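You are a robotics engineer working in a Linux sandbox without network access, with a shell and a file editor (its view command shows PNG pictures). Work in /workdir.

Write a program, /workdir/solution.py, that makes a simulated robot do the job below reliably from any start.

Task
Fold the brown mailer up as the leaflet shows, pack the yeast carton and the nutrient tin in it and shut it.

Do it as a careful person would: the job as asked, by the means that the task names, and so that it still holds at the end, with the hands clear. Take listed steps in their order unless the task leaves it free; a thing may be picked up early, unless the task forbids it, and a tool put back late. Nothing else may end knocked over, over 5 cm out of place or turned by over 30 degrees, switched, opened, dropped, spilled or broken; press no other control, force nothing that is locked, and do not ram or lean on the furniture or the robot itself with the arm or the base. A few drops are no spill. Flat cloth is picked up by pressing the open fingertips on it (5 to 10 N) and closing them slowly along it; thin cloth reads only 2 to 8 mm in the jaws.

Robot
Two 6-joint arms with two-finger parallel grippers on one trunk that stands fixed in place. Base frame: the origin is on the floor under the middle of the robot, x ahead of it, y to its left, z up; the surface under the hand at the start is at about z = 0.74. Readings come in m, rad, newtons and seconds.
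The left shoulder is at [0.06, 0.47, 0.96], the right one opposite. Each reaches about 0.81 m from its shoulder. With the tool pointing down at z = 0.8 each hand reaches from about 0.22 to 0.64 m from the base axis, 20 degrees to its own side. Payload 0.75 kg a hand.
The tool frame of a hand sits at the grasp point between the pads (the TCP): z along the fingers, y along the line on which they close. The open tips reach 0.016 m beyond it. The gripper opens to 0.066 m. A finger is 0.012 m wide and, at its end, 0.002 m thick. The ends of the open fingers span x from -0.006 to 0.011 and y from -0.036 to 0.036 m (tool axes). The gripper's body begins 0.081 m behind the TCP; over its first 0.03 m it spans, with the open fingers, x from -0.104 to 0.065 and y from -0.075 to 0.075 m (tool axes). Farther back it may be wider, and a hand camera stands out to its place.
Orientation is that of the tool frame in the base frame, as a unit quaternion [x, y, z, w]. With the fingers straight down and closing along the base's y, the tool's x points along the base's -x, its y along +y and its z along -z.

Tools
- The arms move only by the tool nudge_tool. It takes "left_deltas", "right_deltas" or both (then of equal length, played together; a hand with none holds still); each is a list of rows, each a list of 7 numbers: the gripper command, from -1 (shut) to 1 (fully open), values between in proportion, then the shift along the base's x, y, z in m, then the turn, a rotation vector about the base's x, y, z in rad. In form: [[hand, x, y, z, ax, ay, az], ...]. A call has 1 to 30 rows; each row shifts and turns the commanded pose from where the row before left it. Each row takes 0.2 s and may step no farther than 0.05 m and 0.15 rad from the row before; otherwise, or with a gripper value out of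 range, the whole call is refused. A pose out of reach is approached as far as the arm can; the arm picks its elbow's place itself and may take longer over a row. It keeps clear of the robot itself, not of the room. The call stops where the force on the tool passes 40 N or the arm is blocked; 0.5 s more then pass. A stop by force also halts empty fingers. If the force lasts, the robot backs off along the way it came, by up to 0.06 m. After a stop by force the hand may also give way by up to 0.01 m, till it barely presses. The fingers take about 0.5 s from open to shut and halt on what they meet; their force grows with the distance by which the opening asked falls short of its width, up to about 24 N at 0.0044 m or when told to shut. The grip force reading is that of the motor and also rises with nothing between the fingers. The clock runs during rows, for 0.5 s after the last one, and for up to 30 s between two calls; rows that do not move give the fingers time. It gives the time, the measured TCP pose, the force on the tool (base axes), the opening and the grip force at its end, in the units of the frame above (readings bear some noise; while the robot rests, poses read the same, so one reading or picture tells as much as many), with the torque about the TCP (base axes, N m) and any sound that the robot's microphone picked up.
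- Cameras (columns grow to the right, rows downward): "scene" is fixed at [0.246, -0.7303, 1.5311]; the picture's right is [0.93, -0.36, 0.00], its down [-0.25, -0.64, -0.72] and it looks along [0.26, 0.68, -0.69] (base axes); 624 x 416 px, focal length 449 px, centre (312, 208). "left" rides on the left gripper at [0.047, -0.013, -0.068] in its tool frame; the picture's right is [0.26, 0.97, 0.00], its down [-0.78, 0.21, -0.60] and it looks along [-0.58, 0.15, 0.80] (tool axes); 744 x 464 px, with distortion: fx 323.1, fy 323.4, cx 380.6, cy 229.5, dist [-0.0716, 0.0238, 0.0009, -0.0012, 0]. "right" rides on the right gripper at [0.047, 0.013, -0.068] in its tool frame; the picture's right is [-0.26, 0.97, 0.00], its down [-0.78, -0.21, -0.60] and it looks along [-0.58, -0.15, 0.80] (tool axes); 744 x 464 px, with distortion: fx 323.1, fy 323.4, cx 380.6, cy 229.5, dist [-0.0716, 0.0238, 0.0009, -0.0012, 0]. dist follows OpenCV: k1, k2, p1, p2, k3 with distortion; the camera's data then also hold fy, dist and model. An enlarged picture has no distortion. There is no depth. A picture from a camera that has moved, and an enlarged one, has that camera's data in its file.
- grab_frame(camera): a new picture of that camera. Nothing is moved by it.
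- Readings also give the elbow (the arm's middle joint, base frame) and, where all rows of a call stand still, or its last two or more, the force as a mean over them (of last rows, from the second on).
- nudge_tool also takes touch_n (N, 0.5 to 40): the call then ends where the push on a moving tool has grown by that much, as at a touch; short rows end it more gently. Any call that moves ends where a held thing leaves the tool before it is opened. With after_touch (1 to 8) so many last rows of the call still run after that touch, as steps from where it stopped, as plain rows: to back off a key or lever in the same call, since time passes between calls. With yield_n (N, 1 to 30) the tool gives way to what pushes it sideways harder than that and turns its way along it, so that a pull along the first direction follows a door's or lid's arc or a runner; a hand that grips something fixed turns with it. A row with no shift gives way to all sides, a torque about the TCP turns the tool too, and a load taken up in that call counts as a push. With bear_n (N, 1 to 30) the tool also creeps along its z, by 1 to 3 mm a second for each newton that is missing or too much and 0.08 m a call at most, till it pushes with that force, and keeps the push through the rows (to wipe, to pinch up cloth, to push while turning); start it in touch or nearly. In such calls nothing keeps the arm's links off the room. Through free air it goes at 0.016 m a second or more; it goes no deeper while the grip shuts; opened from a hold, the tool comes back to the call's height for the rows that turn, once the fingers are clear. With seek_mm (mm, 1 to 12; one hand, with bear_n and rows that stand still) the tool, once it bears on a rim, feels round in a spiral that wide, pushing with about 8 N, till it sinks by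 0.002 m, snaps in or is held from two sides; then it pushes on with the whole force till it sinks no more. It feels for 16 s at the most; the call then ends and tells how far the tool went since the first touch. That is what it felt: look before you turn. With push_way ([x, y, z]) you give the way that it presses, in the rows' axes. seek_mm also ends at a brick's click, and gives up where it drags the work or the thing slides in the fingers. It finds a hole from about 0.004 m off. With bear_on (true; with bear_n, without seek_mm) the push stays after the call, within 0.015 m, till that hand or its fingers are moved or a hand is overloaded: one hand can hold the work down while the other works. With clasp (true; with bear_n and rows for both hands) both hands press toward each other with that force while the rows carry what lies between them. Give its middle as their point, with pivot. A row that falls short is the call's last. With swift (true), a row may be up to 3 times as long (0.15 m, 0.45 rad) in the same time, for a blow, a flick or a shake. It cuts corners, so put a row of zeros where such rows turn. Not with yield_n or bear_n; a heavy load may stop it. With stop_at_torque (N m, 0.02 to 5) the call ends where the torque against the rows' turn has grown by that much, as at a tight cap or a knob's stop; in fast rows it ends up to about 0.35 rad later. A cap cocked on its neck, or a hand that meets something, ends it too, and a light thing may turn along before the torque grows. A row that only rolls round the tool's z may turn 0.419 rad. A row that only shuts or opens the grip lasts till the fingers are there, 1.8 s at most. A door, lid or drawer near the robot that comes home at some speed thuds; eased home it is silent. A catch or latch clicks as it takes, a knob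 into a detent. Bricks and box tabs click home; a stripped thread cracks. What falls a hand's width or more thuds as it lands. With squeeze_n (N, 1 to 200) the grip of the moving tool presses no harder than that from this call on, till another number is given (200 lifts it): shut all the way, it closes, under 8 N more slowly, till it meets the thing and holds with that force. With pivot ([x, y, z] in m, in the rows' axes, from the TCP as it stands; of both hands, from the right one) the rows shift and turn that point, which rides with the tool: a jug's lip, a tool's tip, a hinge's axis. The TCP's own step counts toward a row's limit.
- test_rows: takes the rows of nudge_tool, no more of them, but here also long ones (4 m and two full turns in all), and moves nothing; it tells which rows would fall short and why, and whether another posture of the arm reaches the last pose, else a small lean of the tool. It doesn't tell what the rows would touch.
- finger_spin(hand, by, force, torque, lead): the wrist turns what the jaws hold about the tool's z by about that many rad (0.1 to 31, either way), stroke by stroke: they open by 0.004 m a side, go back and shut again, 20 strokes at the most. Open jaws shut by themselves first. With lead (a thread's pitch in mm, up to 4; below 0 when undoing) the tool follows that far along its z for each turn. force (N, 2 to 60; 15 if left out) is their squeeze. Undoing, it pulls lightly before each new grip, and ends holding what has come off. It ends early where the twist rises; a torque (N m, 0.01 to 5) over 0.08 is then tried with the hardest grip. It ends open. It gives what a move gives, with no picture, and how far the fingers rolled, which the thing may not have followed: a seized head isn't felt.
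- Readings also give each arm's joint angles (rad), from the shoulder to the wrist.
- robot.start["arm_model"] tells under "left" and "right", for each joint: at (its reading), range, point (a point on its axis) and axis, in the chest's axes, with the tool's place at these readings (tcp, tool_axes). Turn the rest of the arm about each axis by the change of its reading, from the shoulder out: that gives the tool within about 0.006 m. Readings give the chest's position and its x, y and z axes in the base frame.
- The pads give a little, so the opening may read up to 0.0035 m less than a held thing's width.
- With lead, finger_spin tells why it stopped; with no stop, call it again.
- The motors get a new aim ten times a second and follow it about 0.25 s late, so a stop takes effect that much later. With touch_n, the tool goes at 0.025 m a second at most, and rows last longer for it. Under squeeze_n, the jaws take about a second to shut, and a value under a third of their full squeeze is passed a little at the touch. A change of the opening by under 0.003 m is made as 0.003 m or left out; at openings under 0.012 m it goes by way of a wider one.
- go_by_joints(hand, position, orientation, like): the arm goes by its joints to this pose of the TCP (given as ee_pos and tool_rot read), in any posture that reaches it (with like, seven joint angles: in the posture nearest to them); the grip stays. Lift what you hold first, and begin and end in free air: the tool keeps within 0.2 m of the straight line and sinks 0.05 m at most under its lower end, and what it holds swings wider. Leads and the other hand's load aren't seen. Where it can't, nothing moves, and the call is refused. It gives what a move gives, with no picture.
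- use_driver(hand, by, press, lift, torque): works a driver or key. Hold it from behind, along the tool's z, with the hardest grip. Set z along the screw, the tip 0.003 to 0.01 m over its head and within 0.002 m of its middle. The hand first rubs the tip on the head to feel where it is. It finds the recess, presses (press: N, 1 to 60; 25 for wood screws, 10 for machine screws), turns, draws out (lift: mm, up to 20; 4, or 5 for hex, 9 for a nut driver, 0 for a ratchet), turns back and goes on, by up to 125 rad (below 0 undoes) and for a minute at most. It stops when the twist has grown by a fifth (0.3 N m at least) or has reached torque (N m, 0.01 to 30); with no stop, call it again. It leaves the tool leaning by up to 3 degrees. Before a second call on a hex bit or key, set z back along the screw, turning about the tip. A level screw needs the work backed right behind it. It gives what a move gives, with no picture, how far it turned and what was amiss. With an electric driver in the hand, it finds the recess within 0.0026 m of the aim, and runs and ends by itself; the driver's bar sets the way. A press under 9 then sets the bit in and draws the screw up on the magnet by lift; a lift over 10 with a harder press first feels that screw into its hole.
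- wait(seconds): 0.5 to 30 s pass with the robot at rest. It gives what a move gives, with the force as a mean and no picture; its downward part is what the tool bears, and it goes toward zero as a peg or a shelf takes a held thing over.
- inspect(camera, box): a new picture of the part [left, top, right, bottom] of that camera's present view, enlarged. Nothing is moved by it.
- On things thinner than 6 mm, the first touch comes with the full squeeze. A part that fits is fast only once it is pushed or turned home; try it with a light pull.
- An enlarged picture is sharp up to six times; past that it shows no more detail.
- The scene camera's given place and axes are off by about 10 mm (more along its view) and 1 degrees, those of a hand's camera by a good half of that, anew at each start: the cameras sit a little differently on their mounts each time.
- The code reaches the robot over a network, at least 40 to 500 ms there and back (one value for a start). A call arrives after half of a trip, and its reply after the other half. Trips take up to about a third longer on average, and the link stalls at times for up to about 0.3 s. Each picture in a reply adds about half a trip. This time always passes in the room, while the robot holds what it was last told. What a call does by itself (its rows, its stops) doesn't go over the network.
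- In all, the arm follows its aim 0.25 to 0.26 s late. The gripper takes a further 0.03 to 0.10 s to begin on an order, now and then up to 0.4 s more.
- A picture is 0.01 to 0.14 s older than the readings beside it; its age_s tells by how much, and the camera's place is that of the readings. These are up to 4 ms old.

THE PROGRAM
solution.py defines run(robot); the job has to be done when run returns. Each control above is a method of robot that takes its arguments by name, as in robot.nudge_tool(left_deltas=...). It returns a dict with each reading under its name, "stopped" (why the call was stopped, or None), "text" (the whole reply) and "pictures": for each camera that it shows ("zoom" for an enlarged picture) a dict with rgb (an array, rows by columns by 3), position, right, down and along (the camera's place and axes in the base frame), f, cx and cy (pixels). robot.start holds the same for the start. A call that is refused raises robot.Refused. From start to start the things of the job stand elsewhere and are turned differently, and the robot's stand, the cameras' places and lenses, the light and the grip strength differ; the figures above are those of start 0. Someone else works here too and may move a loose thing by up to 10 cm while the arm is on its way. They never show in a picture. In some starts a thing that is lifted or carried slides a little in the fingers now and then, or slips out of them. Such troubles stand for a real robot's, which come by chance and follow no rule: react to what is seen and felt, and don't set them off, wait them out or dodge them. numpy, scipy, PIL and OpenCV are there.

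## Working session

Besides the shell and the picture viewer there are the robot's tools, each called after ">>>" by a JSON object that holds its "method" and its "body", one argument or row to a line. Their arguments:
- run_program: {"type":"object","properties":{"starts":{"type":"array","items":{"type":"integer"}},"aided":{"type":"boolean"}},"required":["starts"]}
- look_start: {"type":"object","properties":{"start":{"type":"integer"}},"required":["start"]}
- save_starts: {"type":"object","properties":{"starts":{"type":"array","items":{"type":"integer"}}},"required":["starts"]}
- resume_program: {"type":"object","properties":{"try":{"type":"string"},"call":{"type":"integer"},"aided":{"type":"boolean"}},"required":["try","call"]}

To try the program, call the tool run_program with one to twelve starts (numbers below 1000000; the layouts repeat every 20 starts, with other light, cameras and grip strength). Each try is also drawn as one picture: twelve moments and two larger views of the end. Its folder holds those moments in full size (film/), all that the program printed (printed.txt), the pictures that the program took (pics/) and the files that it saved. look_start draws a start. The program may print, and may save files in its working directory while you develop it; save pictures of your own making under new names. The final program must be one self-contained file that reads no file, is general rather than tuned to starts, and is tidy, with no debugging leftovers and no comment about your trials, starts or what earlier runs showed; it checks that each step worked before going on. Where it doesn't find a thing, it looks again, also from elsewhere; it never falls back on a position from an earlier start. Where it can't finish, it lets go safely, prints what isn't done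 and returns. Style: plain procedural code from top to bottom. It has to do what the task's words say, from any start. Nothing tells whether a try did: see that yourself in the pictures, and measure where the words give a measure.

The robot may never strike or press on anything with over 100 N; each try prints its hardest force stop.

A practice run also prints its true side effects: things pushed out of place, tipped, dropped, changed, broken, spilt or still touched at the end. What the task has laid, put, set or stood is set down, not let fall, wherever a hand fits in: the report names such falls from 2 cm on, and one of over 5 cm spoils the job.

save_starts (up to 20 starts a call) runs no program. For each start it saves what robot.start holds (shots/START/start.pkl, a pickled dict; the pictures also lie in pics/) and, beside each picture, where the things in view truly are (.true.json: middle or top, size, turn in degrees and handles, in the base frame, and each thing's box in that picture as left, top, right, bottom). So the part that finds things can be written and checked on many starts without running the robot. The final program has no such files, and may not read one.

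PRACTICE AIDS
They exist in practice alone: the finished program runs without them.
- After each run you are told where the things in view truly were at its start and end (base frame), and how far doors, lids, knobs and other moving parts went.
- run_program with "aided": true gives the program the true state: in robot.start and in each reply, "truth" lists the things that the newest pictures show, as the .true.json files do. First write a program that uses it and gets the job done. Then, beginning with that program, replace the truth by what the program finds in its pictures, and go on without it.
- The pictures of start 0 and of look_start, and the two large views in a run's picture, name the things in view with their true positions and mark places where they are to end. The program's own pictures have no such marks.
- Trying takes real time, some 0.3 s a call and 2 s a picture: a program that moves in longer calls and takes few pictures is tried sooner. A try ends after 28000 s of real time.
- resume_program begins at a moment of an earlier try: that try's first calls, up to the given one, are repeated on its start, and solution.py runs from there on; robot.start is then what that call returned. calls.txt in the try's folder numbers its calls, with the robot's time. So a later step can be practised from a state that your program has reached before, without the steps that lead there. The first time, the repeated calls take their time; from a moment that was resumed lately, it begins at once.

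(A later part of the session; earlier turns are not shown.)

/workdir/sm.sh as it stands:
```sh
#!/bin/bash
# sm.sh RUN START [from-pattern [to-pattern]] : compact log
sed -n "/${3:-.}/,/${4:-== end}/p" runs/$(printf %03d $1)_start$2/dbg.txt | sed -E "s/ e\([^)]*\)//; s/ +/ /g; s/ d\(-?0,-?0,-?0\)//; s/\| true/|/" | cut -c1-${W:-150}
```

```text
truly, parts that move: brown mailer right front ear turns from 90 (shut) to 0 (open) degrees: -0 at the start, -21.1 to 146.2 on the way, 89.5 at the end; brown mailer right wall top turns from 90 (shut) to 0 (open) degrees: 0 at the start, -0.2 to 98.6 on the way, 94.2 at the end; brown mailer right outer wall turns from 90 (shut) to 0 (open) degrees: 0 at the start, 0 to 90.5 on the way, 89.6 at the end; brown mailer right inner wall turns from 90 (shut) to 0 (open) degrees: 0 at the start, 0 to 100.5 on the way, 85.1 at the end; brown mailer left back ear turns from 90 (shut) to 0 (open) degrees: 0 at the start, -0.8 to 145.5 on the way, 89.6 at the end; brown mailer left lid wing turns from 90 (shut) to 0 (open) degrees: 0 at the start, 0 to 157.4 on the way, 90.6 at the end; brown mailer left outer wall turns from 90 (shut) to 0 (open) degrees: 0 at the start, -0.1 to 90.4 on the way, 89.6 at the end; brown mailer back wall turns from 90 (shut) to 0 (open) degrees: -0 at the start, -0 to 91.3 on the way, 91.3 at the end
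The mailer is folded, packed and shut.

start 123: the program ran to its end; ended at 1435 s after 644 calls; force stops 0; side effects: none; picture: runs/065_start123/film.png
truly, at the start (base frame, m): brown mailer middle [0.274, 0.115, 0.741], turned -101.0 degrees; yeast carton middle [0.348, 0.427, 0.749], turned 105.0 degrees; brown mailer inside top [0.278, 0.114, 0.743], turned -101.0 degrees; nutrient tin middle [0.296, -0.227, 0.749], turned -146.0 degrees; brown mailer right outer wall middle [0.251, -0.007, 0.741], turned to 0.0 degrees (shut 90.0, open 0.0); brown mailer right back ear middle [0.341, -0.018, 0.741], turned to 0.0 degrees (shut 90.0, open 0.0); brown mailer right wall top middle [0.244, -0.04, 0.741], turned to 0.0 degrees (shut 90.0, open 0.0); brown mailer right inner wall middle [0.238, -0.073, 0.741], turned to 0.0 degrees (shut 90.0, open 0.0); brown mailer back wall middle [0.365, 0.097, 0.741], turned to -0.0 degrees (shut 90.0, open 0.0); brown mailer right front ear middle [0.163, 0.017, 0.741], turned to -0.0 degrees (shut 90.0, open 0.0); brown mailer right lid wing middle [0.434, -0.023, 0.741], turned to 0.0 degrees (shut 90.0, open 0.0); brown mailer front wall middle [0.184, 0.132, 0.741], turned to 0.0 degrees (shut 90.0, open 0.0); brown mailer lid middle [0.453, 0.08, 0.741], turned to -0.0 degrees (shut 90.0, open 0.0); brown mailer left inner wall middle [0.31, 0.303, 0.741], turned to 0.0 degrees (shut 90.0, open 0.0); brown mailer left wall top middle [0.304, 0.27, 0.741], turned to 0.0 degrees (shut 90.0, open 0.0); brown mailer left back ear middle [0.385, 0.213, 0.741], turned to 0.0 degrees (shut 90.0, open 0.0)
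truly, at the end (base frame, m): brown mailer left wall top middle [0.361, 0.178, 0.802], turned to 93.9 degrees (shut 90.0, open 0.0); brown mailer right wall top middle [0.358, -0.002, 0.802], turned to 94.1 degrees (shut 90.0, open 0.0); brown mailer left outer wall middle [0.361, 0.181, 0.772], turned to 89.6 degrees (shut 90.0, open 0.0); brown mailer left lid wing middle [0.361, 0.17, 0.778], turned to 90.2 degrees (shut 90.0, open 0.0); brown mailer right outer wall middle [0.358, -0.006, 0.772], turned to 89.6 degrees (shut 90.0, open 0.0); brown mailer right lid wing middle [0.358, 0.006, 0.778], turned to 89.7 degrees (shut 90.0, open 0.0); brown mailer left inner wall middle [0.361, 0.174, 0.772], turned to 85.5 degrees (shut 90.0, open 0.0); brown mailer right inner wall middle [0.358, 0.002, 0.772], turned to 85.2 degrees (shut 90.0, open 0.0); brown mailer lid middle [0.36, 0.088, 0.8], turned to 91.1 degrees (shut 90.0, open 0.0); brown mailer front wall middle [0.298, 0.089, 0.772], turned to 89.2 degrees (shut 90.0, open 0.0); brown mailer tuck flap middle [0.301, 0.089, 0.771], turned to 88.5 degrees (shut 90.0, open 0.0); brown mailer back wall middle [0.42, 0.087, 0.772], turned to 91.1 degrees (shut 90.0, open 0.0); mailer leaflet middle [0.62, -0.286, 0.873], turned -79.0 degrees
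truly, parts that move: brown mailer right outer wall turns from 90 (shut) to 0 (open) degrees: 0 at the start, 0 to 90.4 on the way, 89.6 at the end; brown mailer right back ear turns from 90 (shut) to 0 (open) degrees: 0 at the start, -5.5 to 149.8 on the way, 89.6 at the end; brown mailer right wall top turns from 90 (shut) to 0 (open) degrees: 0 at the start, -0.2 to 99.3 on the way, 94.1 at the end; brown mailer right inner wall turns from 90 (shut) to 0 (open) degrees: 0 at the start, 0 to 101.3 on the way, 85.2 at the end; brown mailer back wall turns from 90 (shut) to 0 (open) degrees: -0 at the start, -0 to 91.1 on the way, 91.1 at the end; brown mailer right front ear turns from 90 (shut) to 0 (open) degrees: -0 at the start, -24.8 to 148.1 on the way, 89.5 at the end; brown mailer right lid wing turns from 90 (shut) to 0 (open) degrees: 0 at the start, 0 to 156.2 on the way, 89.7 at the end; brown mailer front wall turns from 90 (shut) to 0 (open) degrees: 0 at the start, 0 to 147.1 on the way, 89.2 at the end
Drawing back, as the nutrient tin is not in the hand.
The mailer is folded, packed and shut.

start 124: the program ran to its end; ended at 1384 s after 610 calls; force stops 0; side effects: none; picture: runs/065_start124/film.png
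truly, at the start (base frame, m): brown mailer middle [0.342, 0.004, 0.741], turned -65.0 degrees; yeast carton middle [0.375, 0.361, 0.749], turned -29.0 degrees; brown mailer inside top [0.346, 0.005, 0.743], turned -65.0 degrees; nutrient tin middle [0.36, -0.313, 0.749], turned 98.0 degrees; brown mailer right front ear middle [0.308, -0.141, 0.741], turned to -0.0 degrees (shut 90.0, open 0.0); brown mailer right outer wall middle [0.394, -0.109, 0.741], turned to 0.0 degrees (shut 90.0, open 0.0); brown mailer right wall top middle [0.408, -0.14, 0.741], turned to 0.0 degrees (shut 90.0, open 0.0); brown mailer right inner wall middle [0.422, -0.17, 0.741], turned to 0.0 degrees (shut 90.0, open 0.0); brown mailer front wall middle [0.259, -0.034, 0.741], turned to 0.0 degrees (shut 90.0, open 0.0); brown mailer right back ear middle [0.473, -0.065, 0.741], turned to 0.0 degrees (shut 90.0, open 0.0); brown mailer back wall middle [0.426, 0.042, 0.741], turned to -0.0 degrees (shut 90.0, open 0.0); brown mailer left wall top middle [0.276, 0.147, 0.741], turned to 0.0 degrees (shut 90.0, open 0.0); brown mailer left outer wall middle [0.29, 0.117, 0.741], turned to 0.0 degrees (shut 90.0, open 0.0); brown mailer left inner wall middle [0.262, 0.178, 0.741], turned to 0.0 degrees (shut 90.0, open 0.0); brown mailer left back ear middle [0.375, 0.148, 0.741], turned to 0.0 degrees (shut 90.0, open 0.0); brown mailer left front ear middle [0.21, 0.073, 0.741], turned to -0.0 degrees (shut 90.0, open 0.0)
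truly, at the end (base frame, m): brown mailer left wall top middle [0.354, 0.177, 0.802], turned to 93.1 degrees (shut 90.0, open 0.0); brown mailer right wall top middle [0.356, -0.003, 0.802], turned to 94.2 degrees (shut 90.0, open 0.0); brown mailer left outer wall middle [0.354, 0.181, 0.772], turned to 89.6 degrees (shut 90.0, open 0.0); brown mailer right outer wall middle [0.356, -0.007, 0.772], turned to 89.6 degrees (shut 90.0, open 0.0); brown mailer left lid wing middle [0.354, 0.169, 0.778], turned to 89.0 degrees (shut 90.0, open 0.0); brown mailer right lid wing middle [0.356, 0.005, 0.778], turned to 90.2 degrees (shut 90.0, open 0.0); brown mailer left inner wall middle [0.354, 0.173, 0.772], turned to 86.2 degrees (shut 90.0, open 0.0); brown mailer right inner wall middle [0.356, 0.001, 0.772], turned to 85.1 degrees (shut 90.0, open 0.0); brown mailer lid middle [0.355, 0.087, 0.8], turned to 91.0 degrees (shut 90.0, open 0.0); brown mailer front wall middle [0.293, 0.086, 0.772], turned to 89.1 degrees (shut 90.0, open 0.0); brown mailer tuck flap middle [0.296, 0.086, 0.771], turned to 88.6 degrees (shut 90.0, open 0.0); brown mailer back wall middle [0.416, 0.088, 0.772], turned to 91.2 degrees (shut 90.0, open 0.0); mailer leaflet middle [0.617, -0.342, 0.873], turned -98.0 degrees
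truly, parts that move: brown mailer right front ear turns from 90 (shut) to 0 (open) degrees: -0 at the start, -26.6 to 148.1 on the way, 89.5 at the end; brown mailer right outer wall turns from 90 (shut) to 0 (open) degrees: 0 at the start, 0 to 90.5 on the way, 89.6 at the end; brown mailer right wall top turns from 90 (shut) to 0 (open) degrees: 0 at the start, -0.2 to 98.4 on the way, 94.2 at the end; brown mailer right inner wall turns from 90 (shut) to 0 (open) degrees: 0 at the start, 0 to 102.9 on the way, 85.1 at the end; brown mailer front wall turns from 90 (shut) to 0 (open) degrees: 0 at the start, 0 to 147.7 on the way, 89.1 at the end; brown mailer right back ear turns from 90 (shut) to 0 (open) degrees: 0 at the start, -5.2 to 148.1 on the way, 89.6 at the end; brown mailer back wall turns from 90 (shut) to 0 (open) degrees: -0 at the start, -0 to 91.2 on the way, 91.2 at the end; brown mailer left wall top turns from 90 (shut) to 0 (open) degrees: 0 at the start, 0 to 98.2 on the way, 93.1 at the end
The mailer is folded, packed and shut.

start 125: the program ran to its end; ended at 1407 s after 670 calls; force stops 0; side effects: none; picture: runs/065_start125/film.png
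truly, at the start (base frame, m): brown mailer middle [0.332, 0.095, 0.741], turned -88.0 degrees; yeast carton middle [0.532, 0.331, 0.749], turned -99.0 degrees; brown mailer inside top [0.336, 0.095, 0.743], turned -88.0 degrees; nutrient tin middle [0.427, -0.234, 0.749], turned 111.0 degrees; brown mailer right front ear middle [0.245, -0.025, 0.741], turned to -0.0 degrees (shut 90.0, open 0.0); brown mailer right outer wall middle [0.336, -0.029, 0.741], turned to 0.0 degrees (shut 90.0, open 0.0); brown mailer right wall top middle [0.337, -0.063, 0.741], turned to 0.0 degrees (shut 90.0, open 0.0); brown mailer right inner wall middle [0.338, -0.096, 0.741], turned to 0.0 degrees (shut 90.0, open 0.0); brown mailer left wall top middle [0.328, 0.253, 0.741], turned to 0.0 degrees (shut 90.0, open 0.0); brown mailer left inner wall middle [0.327, 0.286, 0.741], turned to 0.0 degrees (shut 90.0, open 0.0); brown mailer left outer wall middle [0.329, 0.219, 0.741], turned to 0.0 degrees (shut 90.0, open 0.0); brown mailer front wall middle [0.241, 0.092, 0.741], turned to 0.0 degrees (shut 90.0, open 0.0); brown mailer right back ear middle [0.426, -0.02, 0.741], turned to 0.0 degrees (shut 90.0, open 0.0); brown mailer left back ear middle [0.42, 0.214, 0.741], turned to 0.0 degrees (shut 90.0, open 0.0); brown mailer left front ear middle [0.239, 0.21, 0.741], turned to -0.0 degrees (shut 90.0, open 0.0); brown mailer back wall middle [0.425, 0.097, 0.741], turned to -0.0 degrees (shut 90.0, open 0.0)
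truly, at the end (base frame, m): brown mailer right wall top middle [0.344, -0.003, 0.802], turned to 94.2 degrees (shut 90.0, open 0.0); brown mailer left wall top middle [0.35, 0.177, 0.802], turned to 93.7 degrees (shut 90.0, open 0.0); brown mailer right outer wall middle [0.344, -0.006, 0.772], turned to 89.6 degrees (shut 90.0, open 0.0); brown mailer right lid wing middle [0.344, 0.005, 0.778], turned to 89.0 degrees (shut 90.0, open 0.0); brown mailer right inner wall middle [0.344, 0.001, 0.772], turned to 85.2 degrees (shut 90.0, open 0.0); brown mailer left outer wall middle [0.35, 0.181, 0.772], turned to 89.6 degrees (shut 90.0, open 0.0); brown mailer left lid wing middle [0.351, 0.169, 0.778], turned to 90.1 degrees (shut 90.0, open 0.0); brown mailer left inner wall middle [0.35, 0.173, 0.772], turned to 85.6 degrees (shut 90.0, open 0.0); brown mailer lid middle [0.348, 0.087, 0.8], turned to 91.4 degrees (shut 90.0, open 0.0); brown mailer front wall middle [0.285, 0.089, 0.772], turned to 89.2 degrees (shut 90.0, open 0.0); brown mailer tuck flap middle [0.288, 0.089, 0.771], turned to 88.1 degrees (shut 90.0, open 0.0); brown mailer back wall middle [0.408, 0.085, 0.772], turned to 90.8 degrees (shut 90.0, open 0.0); mailer leaflet middle [0.649, -0.277, 0.873], turned -102.0 degrees
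truly, parts that move: brown mailer right front ear turns from 90 (shut) to 0 (open) degrees: -0 at the start, -24.8 to 144.9 on the way, 89.5 at the end; brown mailer right outer wall turns from 90 (shut) to 0 (open) degrees: 0 at the start, -0.1 to 90.5 on the way, 89.6 at the end; brown mailer right wall top turns from 90 (shut) to 0 (open) degrees: 0 at the start, -0.2 to 99.1 on the way, 94.2 at the end; brown mailer right inner wall turns from 90 (shut) to 0 (open) degrees: 0 at the start, -1.7 to 109.4 on the way, 85.2 at the end; brown mailer left wall top turns from 90 (shut) to 0 (open) degrees: 0 at the start, 0 to 98.9 on the way, 93.7 at the end; brown mailer left inner wall turns from 90 (shut) to 0 (open) degrees: 0 at the start, -0.4 to 110.6 on the way, 85.6 at the end; brown mailer left outer wall turns from 90 (shut) to 0 (open) degrees: 0 at the start, -0.1 to 90.4 on the way, 89.6 at the end; brown mailer front wall turns from 90 (shut) to 0 (open) degrees: 0 at the start, 0 to 147.1 on the way, 89.2 at the end
The mailer is folded, packed and shut.

start 126: the program ran to its end; ended at 2282 s after 1268 calls; force stops 0; side effects: none; picture: runs/065_start126/film.png
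truly, at the start (base frame, m): brown mailer middle [0.327, -0.086, 0.741], turned -90.0 degrees; yeast carton middle [0.403, 0.198, 0.749], turned 10.0 degrees; brown mailer inside top [0.331, -0.086, 0.743], turned -90.0 degrees; nutrient tin middle [0.498, -0.334, 0.749], turned -38.0 degrees; brown mailer right inner wall middle [0.328, -0.277, 0.741], turned to 0.0 degrees (shut 90.0, open 0.0); brown mailer right wall top middle [0.327, -0.244, 0.741], turned to 0.0 degrees (shut 90.0, open 0.0); brown mailer right outer wall middle [0.327, -0.21, 0.741], turned to 0.0 degrees (shut 90.0, open 0.0); brown mailer right back ear middle [0.418, -0.203, 0.741], turned to 0.0 degrees (shut 90.0, open 0.0); brown mailer left outer wall middle [0.326, 0.038, 0.741], turned to 0.0 degrees (shut 90.0, open 0.0); brown mailer left front ear middle [0.235, 0.031, 0.741], turned to -0.0 degrees (shut 90.0, open 0.0); brown mailer left wall top middle [0.326, 0.072, 0.741], turned to 0.0 degrees (shut 90.0, open 0.0); brown mailer left inner wall middle [0.326, 0.105, 0.741], turned to 0.0 degrees (shut 90.0, open 0.0); brown mailer right front ear middle [0.236, -0.204, 0.741], turned to -0.0 degrees (shut 90.0, open 0.0); brown mailer right lid wing middle [0.511, -0.19, 0.741], turned to 0.0 degrees (shut 90.0, open 0.0); brown mailer left back ear middle [0.417, 0.032, 0.741], turned to 0.0 degrees (shut 90.0, open 0.0); brown mailer front wall middle [0.235, -0.087, 0.741], turned to 0.0 degrees (shut 90.0, open 0.0)
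truly, at the end (base frame, m): brown mailer middle [0.544, 0.004, 0.741], turned -119.0 degrees; yeast carton middle [0.555, 0.042, 0.752], turned -30.0 degrees; brown mailer inside top [0.547, 0.002, 0.743], turned -119.0 degrees; nutrient tin middle [0.516, -0.02, 0.752], turned -40.0 degrees; brown mailer right lid wing middle [0.501, -0.066, 0.819], turned to 90.2 degrees (shut 90.0, open 0.0); brown mailer right wall top middle [0.5, -0.075, 0.802], turned to 92.9 degrees (shut 90.0, open 0.0); brown mailer right outer wall middle [0.498, -0.078, 0.772], turned to 89.6 degrees (shut 90.0, open 0.0); brown mailer right inner wall middle [0.502, -0.071, 0.772], turned to 86.4 degrees (shut 90.0, open 0.0); brown mailer tuck flap middle [0.491, 0.033, 0.856], turned to 69.0 degrees (shut 90.0, open 0.0); brown mailer lid middle [0.553, -0.001, 0.837], turned to 53.9 degrees (shut 90.0, open 0.0); brown mailer front wall middle [0.49, 0.034, 0.772], turned to 90.9 degrees (shut 90.0, open 0.0); brown mailer back wall middle [0.597, -0.025, 0.772], turned to 91.2 degrees (shut 90.0, open 0.0); brown mailer left outer wall middle [0.589, 0.086, 0.772], turned to 89.6 degrees (shut 90.0, open 0.0); mailer leaflet middle [0.686, -0.45, 0.873], turned -87.0 degrees
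truly, parts that move: brown mailer right inner wall turns from 90 (shut) to 0 (open) degrees: 0 at the start, -0.2 to 108.2 on the way, 86.4 at the end; brown mailer right wall top turns from 90 (shut) to 0 (open) degrees: 0 at the start, -0.2 to 99.3 on the way, 92.9 at the end; brown mailer right outer wall turns from 90 (shut) to 0 (open) degrees: 0 at the start, -0.3 to 90.4 on the way, 89.6 at the end; brown mailer right back ear turns from 90 (shut) to 0 (open) degrees: 0 at the start, -4.6 to 145.8 on the way, 89.6 at the end; brown mailer left outer wall turns from 90 (shut) to 0 (open) degrees: 0 at the start, 0 to 90.4 on the way, 89.6 at the end; brown mailer left front ear turns from 90 (shut) to 0 (open) degrees: -0 at the start, -20.5 to 149.8 on the way, 89.6 at the end; brown mailer left wall top turns from 90 (shut) to 0 (open) degrees: 0 at the start, 0 to 98.4 on the way, 92.3 at the end; brown mailer left inner wall turns from 90 (shut) to 0 (open) degrees: 0 at the start, -0.1 to 109.7 on the way, 87 at the end
d not slide into reach.
Drawing back, as a pose lies out of the arm's reach.
Drawing back, as a pose lies out of the arm's reach.
Drawing back, as a pose lies out of the arm's reach.
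Drawing back, as a pose lies out of the arm's reach.
Drawing back, as a pose lies out of the arm's reach.
Drawing back, as a pose lies out of the arm's reach.
Drawing back, as a pose lies out of the arm's reach.
Drawing back, as a pose lies out of the arm's reach.
Drawing back, as the mailer would not slide into reach.
Drawing back, as a pose lies out of the arm's reach.
Drawing back, as a pose lies out of the arm's reach.
Drawing back, as a pose lies out of the arm's reach.
Drawing back, as a pose lies out of the arm's reach.
Drawing back, as a pose lies out of the arm's reach.
Drawing back, as a pose lies out of the arm's reach.
Drawing back, as a pose lies out of the arm's reach.
Drawing back, as a pose lies out of the arm's reach.
Drawing back, as the mailer would not slide into reach.
Drawing back, as a pose lies out of the arm's reach.
Drawing back, as a pose lies out of the arm's reach.
Drawing back, as a pose lies out of the arm's reach.
Drawing back, as a pose lies out of the arm's reach.
Drawing back, as a pose lies out of the arm's reach.
Drawing back, as a pose lies out of the arm's reach.
Drawing back, as a pose lies out of the arm's reach.
Drawing back, as a pose lies out of the arm's reach.
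Drawing back, as the mailer would not slide into reach.
Drawing back, as a pose lies out of the arm's reach.
Drawing back, as a pose lies out of the arm's reach.
Drawing back, as a pose lies out of the arm's reach.
Drawing back, as a pose lies out of the arm's reach.
Drawing back, as a pose lies out of the arm's reach.
Drawing back, as a pose lies out of the arm's reach.
Drawing back, as a pose lies out of the arm's reach.
Drawing back, as a pose lies out of the arm's reach.
Drawing back, as the mailer would not slide into reach.
Drawing back, as a pose lies out of the arm's reach.
Drawing back, as a pose lies out of the arm's reach.
Drawing back, as a pose lies out of the arm's reach.
Drawing back, as a pose lies out of the arm's reach.
Drawing back, as a pose lies out of the arm's reach.
Drawing back, as a pose lies out of the arm's reach.
Drawing back, as a pose lies out of the arm's reach.
Drawing back, as a pose lies out of the arm's reach.
Drawing back, as the mailer would not slide into reach.
Not done: shutting the lid (the lid panel would not stay as it was folded).

start 127: the program ran to its end; ended at 1304 s after 651 calls; force stops 0; side effects: none; picture: runs/065_start127/film.png
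truly, at the start (base frame, m): brown mailer middle [0.268, 0.021, 0.741], turned -63.0 degrees; yeast carton middle [0.405, 0.316, 0.749], turned 141.0 degrees; brown mailer inside top [0.271, 0.023, 0.743], turned -63.0 degrees; nutrient tin middle [0.317, -0.276, 0.749], turned 7.0 degrees; brown mailer right inner wall middle [0.354, -0.15, 0.741], turned to 0.0 degrees (shut 90.0, open 0.0); brown mailer right wall top middle [0.339, -0.12, 0.741], turned to 0.0 degrees (shut 90.0, open 0.0); brown mailer right outer wall middle [0.324, -0.09, 0.741], turned to 0.0 degrees (shut 90.0, open 0.0); brown mailer right back ear middle [0.402, -0.043, 0.741], turned to 0.0 degrees (shut 90.0, open 0.0); brown mailer right front ear middle [0.24, -0.125, 0.741], turned to -0.0 degrees (shut 90.0, open 0.0); brown mailer left lid wing middle [0.384, 0.197, 0.741], turned to 0.0 degrees (shut 90.0, open 0.0); brown mailer right lid wing middle [0.479, 0.01, 0.741], turned to 0.0 degrees (shut 90.0, open 0.0); brown mailer left back ear middle [0.296, 0.167, 0.741], turned to 0.0 degrees (shut 90.0, open 0.0); brown mailer back wall middle [0.35, 0.063, 0.741], turned to -0.0 degrees (shut 90.0, open 0.0); brown mailer lid middle [0.431, 0.103, 0.741], turned to -0.0 degrees (shut 90.0, open 0.0); brown mailer left wall top middle [0.197, 0.162, 0.741], turned to 0.0 degrees (shut 90.0, open 0.0); brown mailer left outer wall middle [0.212, 0.132, 0.741], turned to 0.0 degrees (shut 90.0, open 0.0)
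truly, at the end (base frame, m): brown mailer right wall top middle [0.344, -0.008, 0.802], turned to 94.2 degrees (shut 90.0, open 0.0); brown mailer left wall top middle [0.341, 0.173, 0.802], turned to 93.5 degrees (shut 90.0, open 0.0); brown mailer right outer wall middle [0.344, -0.011, 0.772], turned to 89.6 degrees (shut 90.0, open 0.0); brown mailer right lid wing middle [0.344, 0.001, 0.778], turned to 90.7 degrees (shut 90.0, open 0.0); brown mailer left outer wall middle [0.341, 0.176, 0.772], turned to 89.6 degrees (shut 90.0, open 0.0); brown mailer right inner wall middle [0.344, -0.004, 0.772], turned to 85.2 degrees (shut 90.0, open 0.0); brown mailer left lid wing middle [0.342, 0.165, 0.778], turned to 90.1 degrees (shut 90.0, open 0.0); brown mailer left inner wall middle [0.341, 0.169, 0.772], turned to 85.9 degrees (shut 90.0, open 0.0); brown mailer lid middle [0.343, 0.083, 0.8], turned to 91.3 degrees (shut 90.0, open 0.0); brown mailer front wall middle [0.281, 0.082, 0.772], turned to 89.3 degrees (shut 90.0, open 0.0); brown mailer tuck flap middle [0.284, 0.082, 0.771], turned to 88.2 degrees (shut 90.0, open 0.0); brown mailer back wall middle [0.404, 0.084, 0.772], turned to 90.9 degrees (shut 90.0, open 0.0); mailer leaflet middle [0.562, -0.386, 0.873], turned -73.0 degrees
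truly, parts that move: brown mailer right inner wall turns from 90 (shut) to 0 (open) degrees: 0 at the start, 0 to 100.4 on the way, 85.2 at the end; brown mailer right wall top turns from 90 (shut) to 0 (open) degrees: 0 at the start, -0.3 to 99.2 on the way, 94.2 at the end; brown mailer right outer wall turns from 90 (shut) to 0 (open) degrees: 0 at the start, 0 to 90.5 on the way, 89.6 at the end; brown mailer right back ear turns from 90 (shut) to 0 (open) degrees: 0 at the start, -6.9 to 145.8 on the way, 89.6 at the end; brown mailer right front ear turns from 90 (shut) to 0 (open) degrees: -0 at the start, -28 to 146.3 on the way, 89.5 at the end; brown mailer left lid wing turns from 90 (shut) to 0 (open) degrees: 0 at the start, -0.4 to 157.2 on the way, 90.1 at the end; brown mailer right lid wing turns from 90 (shut) to 0 (open) degrees: 0 at the start, -0.1 to 158.5 on the way, 90.7 at the end; brown mailer left back ear turns from 90 (shut) to 0 (open) degrees: 0 at the start, -0.7 to 146.2 on the way, 89.6 at the end
Drawing back, as the side fell back flat.
The mailer is folded, packed and shut.

start 129: the program ran to its end; ended at 1346 s after 669 calls; force stops 0; side effects: none; picture: runs/065_start129/film.png
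truly, at the start (base frame, m): brown mailer middle [0.287, 0.046, 0.741], turned -92.0 degrees; yeast carton middle [0.367, 0.333, 0.749], turned -162.0 degrees; brown mailer inside top [0.291, 0.045, 0.743], turned -92.0 degrees; nutrient tin middle [0.39, -0.392, 0.749], turned 67.0 degrees; brown mailer left outer wall middle [0.29, 0.17, 0.741], turned to 0.0 degrees (shut 90.0, open 0.0); brown mailer left back ear middle [0.38, 0.16, 0.741], turned to 0.0 degrees (shut 90.0, open 0.0); brown mailer left wall top middle [0.291, 0.203, 0.741], turned to 0.0 degrees (shut 90.0, open 0.0); brown mailer left inner wall middle [0.292, 0.237, 0.741], turned to 0.0 degrees (shut 90.0, open 0.0); brown mailer back wall middle [0.379, 0.043, 0.741], turned to -0.0 degrees (shut 90.0, open 0.0); brown mailer left front ear middle [0.199, 0.165, 0.741], turned to -0.0 degrees (shut 90.0, open 0.0); brown mailer right inner wall middle [0.282, -0.146, 0.741], turned to 0.0 degrees (shut 90.0, open 0.0); brown mailer right wall top middle [0.282, -0.112, 0.741], turned to 0.0 degrees (shut 90.0, open 0.0); brown mailer left lid wing middle [0.473, 0.145, 0.741], turned to 0.0 degrees (shut 90.0, open 0.0); brown mailer right outer wall middle [0.283, -0.078, 0.741], turned to 0.0 degrees (shut 90.0, open 0.0); brown mailer right back ear middle [0.374, -0.074, 0.741], turned to 0.0 degrees (shut 90.0, open 0.0); brown mailer front wall middle [0.195, 0.048, 0.741], turned to 0.0 degrees (shut 90.0, open 0.0)
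truly, at the end (base frame, m): brown mailer right wall top middle [0.351, 0.005, 0.802], turned to 93.8 degrees (shut 90.0, open 0.0); brown mailer left wall top middle [0.347, 0.186, 0.802], turned to 92.8 degrees (shut 90.0, open 0.0); brown mailer right outer wall middle [0.351, 0.002, 0.772], turned to 89.6 degrees (shut 90.0, open 0.0); brown mailer right lid wing middle [0.351, 0.013, 0.778], turned to 89.0 degrees (shut 90.0, open 0.0); brown mailer left outer wall middle [0.347, 0.189, 0.772], turned to 89.6 degrees (shut 90.0, open 0.0); brown mailer left lid wing middle [0.347, 0.178, 0.778], turned to 89.0 degrees (shut 90.0, open 0.0); brown mailer right inner wall middle [0.351, 0.009, 0.772], turned to 85.5 degrees (shut 90.0, open 0.0); brown mailer left inner wall middle [0.347, 0.182, 0.772], turned to 86.5 degrees (shut 90.0, open 0.0); brown mailer lid middle [0.349, 0.096, 0.8], turned to 91.0 degrees (shut 90.0, open 0.0); brown mailer front wall middle [0.287, 0.094, 0.772], turned to 89.2 degrees (shut 90.0, open 0.0); brown mailer tuck flap middle [0.29, 0.094, 0.771], turned to 88.5 degrees (shut 90.0, open 0.0); brown mailer back wall middle [0.41, 0.097, 0.772], turned to 91.2 degrees (shut 90.0, open 0.0); mailer leaflet middle [0.65, -0.312, 0.873], turned -87.0 degrees
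truly, parts that move: brown mailer left outer wall turns from 90 (shut) to 0 (open) degrees: 0 at the start, 0 to 90.4 on the way, 89.6 at the end; brown mailer left back ear turns from 90 (shut) to 0 (open) degrees: 0 at the start, -1 to 145.4 on the way, 89.6 at the end; brown mailer left wall top turns from 90 (shut) to 0 (open) degrees: 0 at the start, 0 to 97.7 on the way, 92.8 at the end; brown mailer left inner wall turns from 90 (shut) to 0 (open) degrees: 0 at the start, 0 to 109.5 on the way, 86.5 at the end; brown mailer back wall turns from 90 (shut) to 0 (open) degrees: -0 at the start, -0 to 91.2 on the way, 91.2 at the end; brown mailer left front ear turns from 90 (shut) to 0 (open) degrees: -0 at the start, -22.7 to 148.8 on the way, 89.5 at the end; brown mailer right inner wall turns from 90 (shut) to 0 (open) degrees: 0 at the start, 0 to 107.3 on the way, 85.5 at the end; brown mailer right wall top turns from 90 (shut) to 0 (open) degrees: 0 at the start, -0.2 to 99.3 on the way, 93.8 at the end
The mailer is folded, packed and shut.

start 132: the program ran to its end; ended at 1244 s after 621 calls; force stops 0; side effects: none; picture: runs/065_start132/film.png
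truly, at the start (base frame, m): brown mailer middle [0.354, 0.1, 0.741], turned -75.0 degrees; yeast carton middle [0.458, 0.348, 0.749], turned -28.0 degrees; brown mailer inside top [0.358, 0.101, 0.743], turned -75.0 degrees; nutrient tin middle [0.407, -0.218, 0.749], turned 122.0 degrees; brown mailer right wall top middle [0.396, -0.053, 0.741], turned to 0.0 degrees (shut 90.0, open 0.0); brown mailer right inner wall middle [0.404, -0.085, 0.741], turned to 0.0 degrees (shut 90.0, open 0.0); brown mailer right outer wall middle [0.387, -0.02, 0.741], turned to 0.0 degrees (shut 90.0, open 0.0); brown mailer right front ear middle [0.297, -0.037, 0.741], turned to -0.0 degrees (shut 90.0, open 0.0); brown mailer left inner wall middle [0.305, 0.284, 0.741], turned to 0.0 degrees (shut 90.0, open 0.0); brown mailer left back ear middle [0.411, 0.237, 0.741], turned to 0.0 degrees (shut 90.0, open 0.0); brown mailer left wall top middle [0.313, 0.252, 0.741], turned to 0.0 degrees (shut 90.0, open 0.0); brown mailer left outer wall middle [0.322, 0.219, 0.741], turned to 0.0 degrees (shut 90.0, open 0.0); brown mailer left lid wing middle [0.504, 0.248, 0.741], turned to 0.0 degrees (shut 90.0, open 0.0); brown mailer right back ear middle [0.473, 0.01, 0.741], turned to 0.0 degrees (shut 90.0, open 0.0); brown mailer front wall middle [0.266, 0.076, 0.741], turned to 0.0 degrees (shut 90.0, open 0.0); brown mailer left front ear middle [0.236, 0.189, 0.741], turned to -0.0 degrees (shut 90.0, open 0.0)
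truly, at the end (base frame, m): brown mailer right wall top middle [0.353, 0.003, 0.802], turned to 94.1 degrees (shut 90.0, open 0.0); brown mailer left wall top middle [0.351, 0.184, 0.802], turned to 93.7 degrees (shut 90.0, open 0.0); brown mailer right outer wall middle [0.353, 0.0, 0.772], turned to 89.6 degrees (shut 90.0, open 0.0); brown mailer right lid wing middle [0.353, 0.011, 0.778], turned to 90.3 degrees (shut 90.0, open 0.0); brown mailer left outer wall middle [0.351, 0.187, 0.772], turned to 89.6 degrees (shut 90.0, open 0.0); brown mailer left lid wing middle [0.351, 0.175, 0.778], turned to 89.7 degrees (shut 90.0, open 0.0); brown mailer right inner wall middle [0.353, 0.007, 0.772], turned to 85.2 degrees (shut 90.0, open 0.0); brown mailer left inner wall middle [0.351, 0.18, 0.772], turned to 85.6 degrees (shut 90.0, open 0.0); brown mailer lid middle [0.352, 0.093, 0.8], turned to 91.0 degrees (shut 90.0, open 0.0); brown mailer front wall middle [0.29, 0.093, 0.772], turned to 89.2 degrees (shut 90.0, open 0.0); brown mailer tuck flap middle [0.293, 0.093, 0.771], turned to 88.6 degrees (shut 90.0, open 0.0); brown mailer back wall middle [0.413, 0.094, 0.772], turned to 91.2 degrees (shut 90.0, open 0.0); mailer leaflet middle [0.616, -0.347, 0.873], turned -96.0 degrees
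truly, parts that move: brown mailer right wall top turns from 90 (shut) to 0 (open) degrees: 0 at the start, -0.3 to 99.3 on the way, 94.1 at the end; brown mailer right inner wall turns from 90 (shut) to 0 (open) degrees: 0 at the start, 0 to 101.4 on the way, 85.2 at the end; brown mailer right outer wall turns from 90 (shut) to 0 (open) degrees: 0 at the start, -0.1 to 90.4 on the way, 89.6 at the end; brown mailer right front ear turns from 90 (shut) to 0 (open) degrees: -0 at the start, -24.7 to 146.4 on the way, 89.5 at the end; brown mailer left inner wall turns from 90 (shut) to 0 (open) degrees: 0 at the start, -0.3 to 109.6 on the way, 85.6 at the end; brown mailer left back ear turns from 90 (shut) to 0 (open) degrees: 0 at the start, -0.8 to 145.7 on the way, 89.6 at the end; brown mailer left wall top turns from 90 (shut) to 0 (open) degrees: 0 at the start, 0 to 98.6 on the way, 93.7 at the end; brown mailer left outer wall turns from 90 (shut) to 0 (open) degrees: 0 at the start, 0 to 90.5 on the way, 89.6 at the end
The mailer is folded, packed and shut.

start 134: the program ran to its end; ended at 1252 s after 618 calls; force stops 1, the hardest at 40 N; side effects: none; picture: runs/065_start134/film.png
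truly, at the start (base frame, m): brown mailer middle [0.334, -0.014, 0.741], turned -128.0 degrees; yeast carton middle [0.358, 0.333, 0.749], turned -114.0 degrees; brown mailer inside top [0.337, -0.017, 0.743], turned -128.0 degrees; nutrient tin middle [0.465, -0.308, 0.749], turned -55.0 degrees; brown mailer right back ear middle [0.333, -0.162, 0.741], turned to 0.0 degrees (shut 90.0, open 0.0); brown mailer right outer wall middle [0.258, -0.112, 0.741], turned to 0.0 degrees (shut 90.0, open 0.0); brown mailer back wall middle [0.407, -0.071, 0.741], turned to -0.0 degrees (shut 90.0, open 0.0); brown mailer right wall top middle [0.237, -0.138, 0.741], turned to 0.0 degrees (shut 90.0, open 0.0); brown mailer right inner wall middle [0.216, -0.164, 0.741], turned to 0.0 degrees (shut 90.0, open 0.0); brown mailer right lid wing middle [0.414, -0.21, 0.741], turned to 0.0 degrees (shut 90.0, open 0.0); brown mailer lid middle [0.478, -0.127, 0.741], turned to -0.0 degrees (shut 90.0, open 0.0); brown mailer front wall middle [0.262, 0.043, 0.741], turned to 0.0 degrees (shut 90.0, open 0.0); brown mailer left front ear middle [0.335, 0.134, 0.741], turned to -0.0 degrees (shut 90.0, open 0.0); brown mailer left back ear middle [0.478, 0.022, 0.741], turned to 0.0 degrees (shut 90.0, open 0.0); brown mailer left outer wall middle [0.411, 0.083, 0.741], turned to 0.0 degrees (shut 90.0, open 0.0); brown mailer left wall top middle [0.432, 0.11, 0.741], turned to 0.0 degrees (shut 90.0, open 0.0)
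truly, at the end (base frame, m): brown mailer left wall top middle [0.349, 0.172, 0.802], turned to 92.8 degrees (shut 90.0, open 0.0); brown mailer right wall top middle [0.347, -0.008, 0.802], turned to 94.3 degrees (shut 90.0, open 0.0); brown mailer left outer wall middle [0.35, 0.176, 0.772], turned to 89.6 degrees (shut 90.0, open 0.0); brown mailer right outer wall middle [0.347, -0.012, 0.772], turned to 89.6 degrees (shut 90.0, open 0.0); brown mailer left lid wing middle [0.349, 0.164, 0.778], turned to 90.8 degrees (shut 90.0, open 0.0); brown mailer right lid wing middle [0.347, 0.0, 0.778], turned to 89.5 degrees (shut 90.0, open 0.0); brown mailer left inner wall middle [0.349, 0.168, 0.772], turned to 86.5 degrees (shut 90.0, open 0.0); brown mailer right inner wall middle [0.347, -0.004, 0.772], turned to 85.0 degrees (shut 90.0, open 0.0); brown mailer lid middle [0.349, 0.082, 0.8], turned to 91.0 degrees (shut 90.0, open 0.0); brown mailer front wall middle [0.286, 0.083, 0.772], turned to 89.2 degrees (shut 90.0, open 0.0); brown mailer tuck flap middle [0.289, 0.083, 0.771], turned to 88.6 degrees (shut 90.0, open 0.0); brown mailer back wall middle [0.409, 0.081, 0.772], turned to 91.2 degrees (shut 90.0, open 0.0)
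truly, parts that move: brown mailer right back ear turns from 90 (shut) to 0 (open) degrees: 0 at the start, -5.1 to 146.5 on the way, 89.6 at the end; brown mailer right outer wall turns from 90 (shut) to 0 (open) degrees: 0 at the start, 0 to 90.5 on the way, 89.6 at the end; brown mailer back wall turns from 90 (shut) to 0 (open) degrees: -0 at the start, -0 to 91.2 on the way, 91.2 at the end; brown mailer right wall top turns from 90 (shut) to 0 (open) degrees: 0 at the start, -0.2 to 99.3 on the way, 94.3 at the end; brown mailer right inner wall turns from 90 (shut) to 0 (open) degrees: 0 at the start, 0 to 101.6 on the way, 85 at the end; brown mailer right lid wing turns from 90 (shut) to 0 (open) degrees: 0 at the start, -0.1 to 156.2 on the way, 89.5 at the end; brown mailer lid turns from 90 (shut) to 0 (open) degrees: -0 at the start, -7.3 to 91 on the way, 91 at the end; brown mailer front wall turns from 90 (shut) to 0 (open) degrees: 0 at the start, 0 to 147.4 on the way, 89.2 at the end
Drawing back, as a hand was stopped on its way.
The mailer is folded, packed and shut.

start 136: the program ran to its end; ended at 1372 s after 700 calls; force stops 0; side effects: none; picture: runs/065_start136/film.png
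truly, at the start (base frame, m): brown mailer middle [0.328, -0.085, 0.741], turned -74.0 degrees; yeast carton middle [0.287, 0.336, 0.749], turned -42.0 degrees; brown mailer inside top [0.332, -0.083, 0.743], turned -74.0 degrees; nutrient tin middle [0.215, -0.342, 0.749], turned -116.0 degrees; brown mailer left back ear middle [0.384, 0.053, 0.741], turned to 0.0 degrees (shut 90.0, open 0.0); brown mailer left outer wall middle [0.295, 0.035, 0.741], turned to 0.0 degrees (shut 90.0, open 0.0); brown mailer left wall top middle [0.285, 0.068, 0.741], turned to 0.0 degrees (shut 90.0, open 0.0); brown mailer left inner wall middle [0.276, 0.1, 0.741], turned to 0.0 degrees (shut 90.0, open 0.0); brown mailer left lid wing middle [0.477, 0.066, 0.741], turned to 0.0 degrees (shut 90.0, open 0.0); brown mailer back wall middle [0.417, -0.06, 0.741], turned to -0.0 degrees (shut 90.0, open 0.0); brown mailer left front ear middle [0.209, 0.004, 0.741], turned to -0.0 degrees (shut 90.0, open 0.0); brown mailer lid middle [0.504, -0.036, 0.741], turned to -0.0 degrees (shut 90.0, open 0.0); brown mailer front wall middle [0.239, -0.109, 0.741], turned to 0.0 degrees (shut 90.0, open 0.0); brown mailer right inner wall middle [0.379, -0.269, 0.741], turned to 0.0 degrees (shut 90.0, open 0.0); brown mailer right wall top middle [0.37, -0.237, 0.741], turned to 0.0 degrees (shut 90.0, open 0.0); brown mailer tuck flap middle [0.587, -0.012, 0.741], turned to -0.0 degrees (shut 90.0, open 0.0)
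truly, at the end (base frame, m): brown mailer right wall top middle [0.357, 0.0, 0.802], turned to 93.8 degrees (shut 90.0, open 0.0); brown mailer left wall top middle [0.359, 0.18, 0.802], turned to 92.8 degrees (shut 90.0, open 0.0); brown mailer right outer wall middle [0.357, -0.004, 0.772], turned to 89.6 degrees (shut 90.0, open 0.0); brown mailer right lid wing middle [0.357, 0.008, 0.778], turned to 89.5 degrees (shut 90.0, open 0.0); brown mailer left outer wall middle [0.359, 0.184, 0.772], turned to 89.6 degrees (shut 90.0, open 0.0); brown mailer right inner wall middle [0.357, 0.004, 0.772], turned to 85.5 degrees (shut 90.0, open 0.0); brown mailer left lid wing middle [0.359, 0.172, 0.778], turned to 89.9 degrees (shut 90.0, open 0.0); brown mailer left inner wall middle [0.359, 0.176, 0.772], turned to 86.5 degrees (shut 90.0, open 0.0); brown mailer lid middle [0.358, 0.09, 0.8], turned to 91.0 degrees (shut 90.0, open 0.0); brown mailer front wall middle [0.296, 0.091, 0.772], turned to 89.2 degrees (shut 90.0, open 0.0); brown mailer tuck flap middle [0.299, 0.091, 0.771], turned to 88.6 degrees (shut 90.0, open 0.0); brown mailer back wall middle [0.419, 0.089, 0.772], turned to 91.2 degrees (shut 90.0, open 0.0)
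truly, parts that move: brown mailer left back ear turns from 90 (shut) to 0 (open) degrees: 0 at the start, -0.7 to 145.3 on the way, 89.6 at the end; brown mailer left outer wall turns from 90 (shut) to 0 (open) degrees: 0 at the start, -0.1 to 90.4 on the way, 89.6 at the end; brown mailer left wall top turns from 90 (shut) to 0 (open) degrees: 0 at the start, 0 to 98.4 on the way, 92.8 at the end; brown mailer left inner wall turns from 90 (shut) to 0 (open) degrees: 0 at the start, 0 to 109.7 on the way, 86.5 at the end; brown mailer left lid wing turns from 90 (shut) to 0 (open) degrees: 0 at the start, 0 to 157 on the way, 89.9 at the end; brown mailer back wall turns from 90 (shut) to 0 (open) degrees: -0 at the start, -0 to 91.2 on the way, 91.2 at the end; brown mailer left front ear turns from 90 (shut) to 0 (open) degrees: -0 at the start, -27.8 to 149.9 on the way, 89.5 at the end; brown mailer lid turns from 90 (shut) to 0 (open) degrees: -0 at the start, -4.1 to 91 on the way, 91 at the end
The mailer is folded, packed and shut.
```

```bash
cd /workdir; W=210 ./sm.sh 65 126 "square_wing right" | head -50
```

```text
#552 == square_wing right t=1193
#561 glance Lid=4 n112/0.72 d(1,1,0) | @(358,91,0)
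#572 EXAM rw=83 F=89 B=88 Lid=2 n554/0.83 | Lid=1 rw=90 @(357,93,-1)
#572 == square_wing left t=1236
#585 glance Lid=3 n121/0.86 d(1,-1,-0) | @(357,95,-1)
#596 EXAM lw=86 F=89 B=88 Lid=1 n547/0.84 | lw=90 @(356,92,-1)
#596 == square_tuck t=1285
#610 glance Lid=2 n56/0.68 | @(356,93,-1)
#621 EXAM Tk=47 F=89 B=88 Lid=2 n538/0.89 | Tk=42 @(355,88,-1)
#621 == lower_lid t=1333
#634 STOP stopped in row 7 (left hand): the held thing left the tool; the commanded pose is now the measured one
#643 posts
#653 EXAM Lid=57 F=89 B=88 n331/0.61 | F=91 B=91 Lid=54 Tk=58 @(351,90,0)
#653 MISS Tk=90(58)
#653 == lower_lid t=1399
#655 glance F=89 n22/0.51 | Lid=74 Tk=64 @(363,90,-2)
#666 EXAM F=89 B=88 Lid=57 n358/0.65 | Lid=52 Tk=69 @(395,87,-7)
#666 MISS Tk=90(69)
#668 glance F=89 n21/0.50 | Lid=74 @(411,82,-9)
#677 EXAM F=89 B=88 Lid=59 n337/0.67 | Lid=54 @(423,77,-11)
#677 MISS Tk=90(69)
#679 glance F=89 n23/0.55 | Lid=73 @(437,72,-13)
#688 EXAM F=89 B=88 Lid=59 n340/0.72 | Lid=54 @(448,66,-14)
#688 MISS Tk=90(69)
#690 glance F=89 n22/0.51 | Lid=74 @(462,60,-16)
#705 EXAM F=89 B=88 Lid=58 n364/0.82 | Lid=54 @(476,51,-18)
#705 MISS Tk=90(69)
#707 glance F=89 n20/0.48 | Lid=74 @(489,45,-20)
#719 EXAM F=89 B=88 Lid=58 n343/0.85 | Lid=54 @(500,37,-22)
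#719 MISS Tk=90(69)
#721 glance F=89 n22/0.52 | Lid=73 @(512,30,-24)
#733 EXAM F=89 B=88 Lid=58 n315/0.82 | Lid=54 @(522,21,-25)
#733 MISS Tk=90(69)
#735 glance F=89 n19/0.45 | Lid=74 @(534,13,-28)
#743 EXAM F=89 B=88 Lid=57 n202/0.71 | Lid=54 @(544,4,-29)
#743 MISS Tk=90(69)
#743 UNFINISHED a pose lies out of the arm's reach move:224 follow:199 joint_path:173 inverse:95 l[-332 153 238]g66/0 r[-126 -205 235]g66/0
#743 WITHDRAW
#754 EXAM F=89 B=88 Lid=58 n319/0.68 | @(544,4,-29)
#754 MISS Tk=90(69)
#754 UNFINISHED the mailer would not slide into reach lower_lid:155 bring:236 l[-250 133 234]g66/0 r[ -42 -224 237]g66/0
#754 WITHDRAW
#765 EXAM Lid=59 F=89 B=88 n288/0.66 | @(544,4,-29)
#765 MISS Tk=90(69)
#765 == lower_lid t=1633
#765 UNFINISHED a pose lies out of the arm's reach move:224 follow:199 joint_path:173 inverse:95 l[-246 134 235]g66/0 r[ -43 -225 239]g66/0
#765 WITHDRAW
#776 EXAM F=89 B=88 Lid=58 n292/0.67 | @(544,4,-29)
#776 MISS Tk=90(69)
#776 UNFINISHED a pose lies out of the arm's reach move:224 follow:199 joint_path:173 inverse:95 l[-249 135 236]g66/0 r[ -45 -228 237]g66/0
```

```bash
cd /workdir && cat lg.py sv.py; python3 lg.py 65.126 622 645 l; echo; python3 lg.py 65.126 622 645 r; grep -h -A3 "== lower_lid" runs/06[2-5]*/dbg.txt | grep -c "EXAM Lid=[89]"; grep -h -A3 "== lower_lid" runs/06[1-5]*/dbg.txt | grep STOP | cut -c1-120; python3 sv.py 65.126 620 621 652 653 c2
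```

```text
"lg.py RUN.START a b [l|r]: goal / error log"
from hz import *
a,b=int(sys.argv[2]),int(sys.argv[3]);m=marks(sys.argv[1])[-1];S.__dict__.update(m['S'])
I=lambda x:' '.join('%d'%round(v) for v in x)
for n,arms,r,moved,place in loads(folder(sys.argv[1])+'/log.pk'):
    if a<=n<=b:
        S.reply=r;S.place=place
        for h in moved:
            if h[0] in (sys.argv[4:] or 'lr'):
                g=arms[h]['goal'];p,R=true_pose(h)
                print(n,h[0],'goal',I(local(g['p'])*1000),'err',((p-g['p'])@box_axes()*1000),'rot',I(np.degrees(turn_between(g['R'],R))),'ld',I(g['load'][:3]),'F',I(r[h+'_force']),'gap %.0f>%.1f/%.0f'%(g['gap']*1000,r[h+'_finger_gap']*1000,r[h+'_finger_force']))
"sv.py RUN.START n1 n2 ... : sheet of the views taken at these call numbers (o = overlay, cN = columns)"
from hz import *
ov='o' in sys.argv;cols=([int(a[1:]) for a in sys.argv if a[0]=='c' and a[1:].isdigit()]+[3])[0];jobs=[]
for a in sys.argv[1:]:
    if '.' in a: jobs.append((a,[]))
    elif a.isdigit(): jobs[-1][1].append(int(a))
ims=[]
for run,want in jobs:
  for n,v,T,st in load_views(run,lambda n,st:n in want):
    im=overlay(v) if ov else v.rgb[...,::-1].astype('u1').copy()
    cv2.putText(im,'%s %d %s'%(run,n,v.camera),(8,24),0,0.8,(0,255,255),2);ims.append(im)
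sheet(ims,cols,1480//cols if cols>1 else 744)
630 l goal 58 20 220 err [ 0.5 -0.4  4.4] rot -1 0 0 ld 0 0 0 F 2 -3 6 gap 38>38.9/0
631 l goal 58 20 220 err [-0.6  0.4  0.1] rot 0 0 0 ld 0 0 0 F 3 -4 5 gap 38>38.9/0
632 l goal -12 20 122 err [ 8.8  0.7 13. ] rot 0 2 0 ld 1 0 -2 F 10 -13 4 gap 47>45.6/2
633 l goal -12 20 122 err [3.8 0.7 3.1] rot 0 0 0 ld 1 0 -2 F 7 -10 3 gap 47>45.9/3
634 l goal -21 20 105 err [3.9 0.7 3.6] rot 0 0 0 ld 2 0 -2 F -2 4 0 gap 46>45.9/3
635 l goal -21 20 105 err [3.8 0.5 3.5] rot 0 0 0 ld 2 0 -2 F 4 -4 6 gap 46>45.9/3
636 l goal -26 20 92 err [ 3.  -0.4  4.7] rot 0 0 0 ld 2 0 -2 F 3 -4 6 gap 46>45.9/3
637 l goal -28 20 79 err [ 4.2 -1.9  8. ] rot -1 -1 0 ld 2 0 -2 F 1 -4 7 gap 49>48.9/3
638 l goal -29 21 75 err [ 3.9 -2.9 10.3] rot -1 -1 0 ld 2 0 -2 F 2 -4 9 gap 51>48.9/3
639 l goal -51 20 59 err [ 0.6 -1.7  3.4] rot -1 0 0 ld 0 0 -6 F 2 -2 8 gap 66>64.5/0
641 l goal -51 20 57 err [ 0.4 -1.8  3.5] rot 0 0 0 ld 0 0 -7 F 3 -2 11 gap 66>64.5/1
642 l goal -51 20 57 err [-0.1 -1.2  1.4] rot 0 0 0 ld 0 0 -13 F 2 -3 15 gap 66>64.8/2
643 l goal -65 20 126 err [ 0.4 -0.6  5.1] rot 0 0 0 ld 0 0 0 F 0 2 -8 gap 66>64.3/0
644 l goal -34 206 234 err [-0.7 -1.8  8.9] rot -1 -1 0 ld 0 0 0 F -1 0 -9 gap 66>64.3/0

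622 r goal -25 -164 98 err [0.7 0.7 1.6] rot 0 0 0 ld 0 0 0 F 2 4 5 gap 12>11.9/0
624 r goal -25 -103 62 err [ 0.2  0.4 -1.3] rot 0 0 0 ld 0 0 0 F -5 -7 6 gap 12>11.9/0
625 r goal -25 -103 62 err [-0.1 -0.2 -1.9] rot 0 0 0 ld 0 0 0 F -4 -2 -7 gap 12>11.9/0
626 r goal -25 -103 62 err [ 0.2 -0.1  0. ] rot 0 1 0 ld 0 0 0 F 4 7 -10 gap 12>11.9/0
627 r goal -25 -91 57 err [ 0.9  0.3 -0.5] rot 0 0 -1 ld 0 0 -4 F -4 -7 9 gap 12>12.4/1
628 r goal -25 -91 57 err [ 0.9  0.3 -0.8] rot 0 0 -1 ld 0 0 -5 F -4 -5 11 gap 12>13.0/2
629 r goal -25 -91 57 err [ 1.2  0.4 -2. ] rot 0 0 -1 ld 0 0 -15 F 0 -1 22 gap 12>14.6/8
632 r goal -25 -91 57 err [ 1.2  0.2 -2.5] rot 0 1 -1 ld -1 0 -15 F 2 1 21 gap 12>15.4/10
633 r goal -25 -91 57 err [ 1.2  0.1 -2.5] rot 0 1 -1 ld -1 0 -15 F -2 -3 22 gap 12>15.4/10
634 r goal -25 -91 57 err [ 1.1  0.8 -0.7] rot 0 0 -1 ld -1 0 -15 F 0 0 2 gap 12>12.7/2
635 r goal -25 -91 57 err [ 1.1 -0.3 -1.6] rot -1 0 -1 ld -1 0 -15 F 8 9 6 gap 12>14.3/6
636 r goal -25 -91 57 err [ 1.1 -0.4 -1.6] rot -1 0 -1 ld -2 0 -15 F 6 6 8 gap 12>14.3/6
637 r goal -25 -91 57 err [ 1.1 -0.4 -1.6] rot -1 0 -1 ld -2 0 -15 F 6 6 8 gap 12>14.3/6
638 r goal -25 -91 57 err [ 1.  -0.4 -1.6] rot -1 0 -1 ld -2 0 -15 F 10 10 7 gap 12>14.3/6
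639 r goal -25 -91 57 err [ 0.6 -1.2 -1.4] rot -1 0 0 ld 0 0 -15 F 5 9 7 gap 12>14.3/6
640 r goal -25 -152 93 err [2.4 3.6 7.6] rot 1 -1 0 ld 0 0 0 F 6 8 -8 gap 12>12.2/0
22
#626 STOP stopped in row 7 (left hand): the held thing left the tool; the commanded pose is now the measured one
#645 STOP stopped in row 7 (left hand): the held thing left the tool; the commanded pose is now the measured one
#624 STOP stopped in row 7 (left hand): the held thing left the tool; the commanded pose is now the measured one
#616 STOP stopped in row 5 (left hand): the held thing left the tool; the commanded pose is now the measured one
#656 STOP stopped in row 1 (left hand): the held thing left the tool; the commanded pose is now the measured one
#634 STOP stopped in row 7 (left hand): the held thing left the tool; the commanded pose is now the measured one
```

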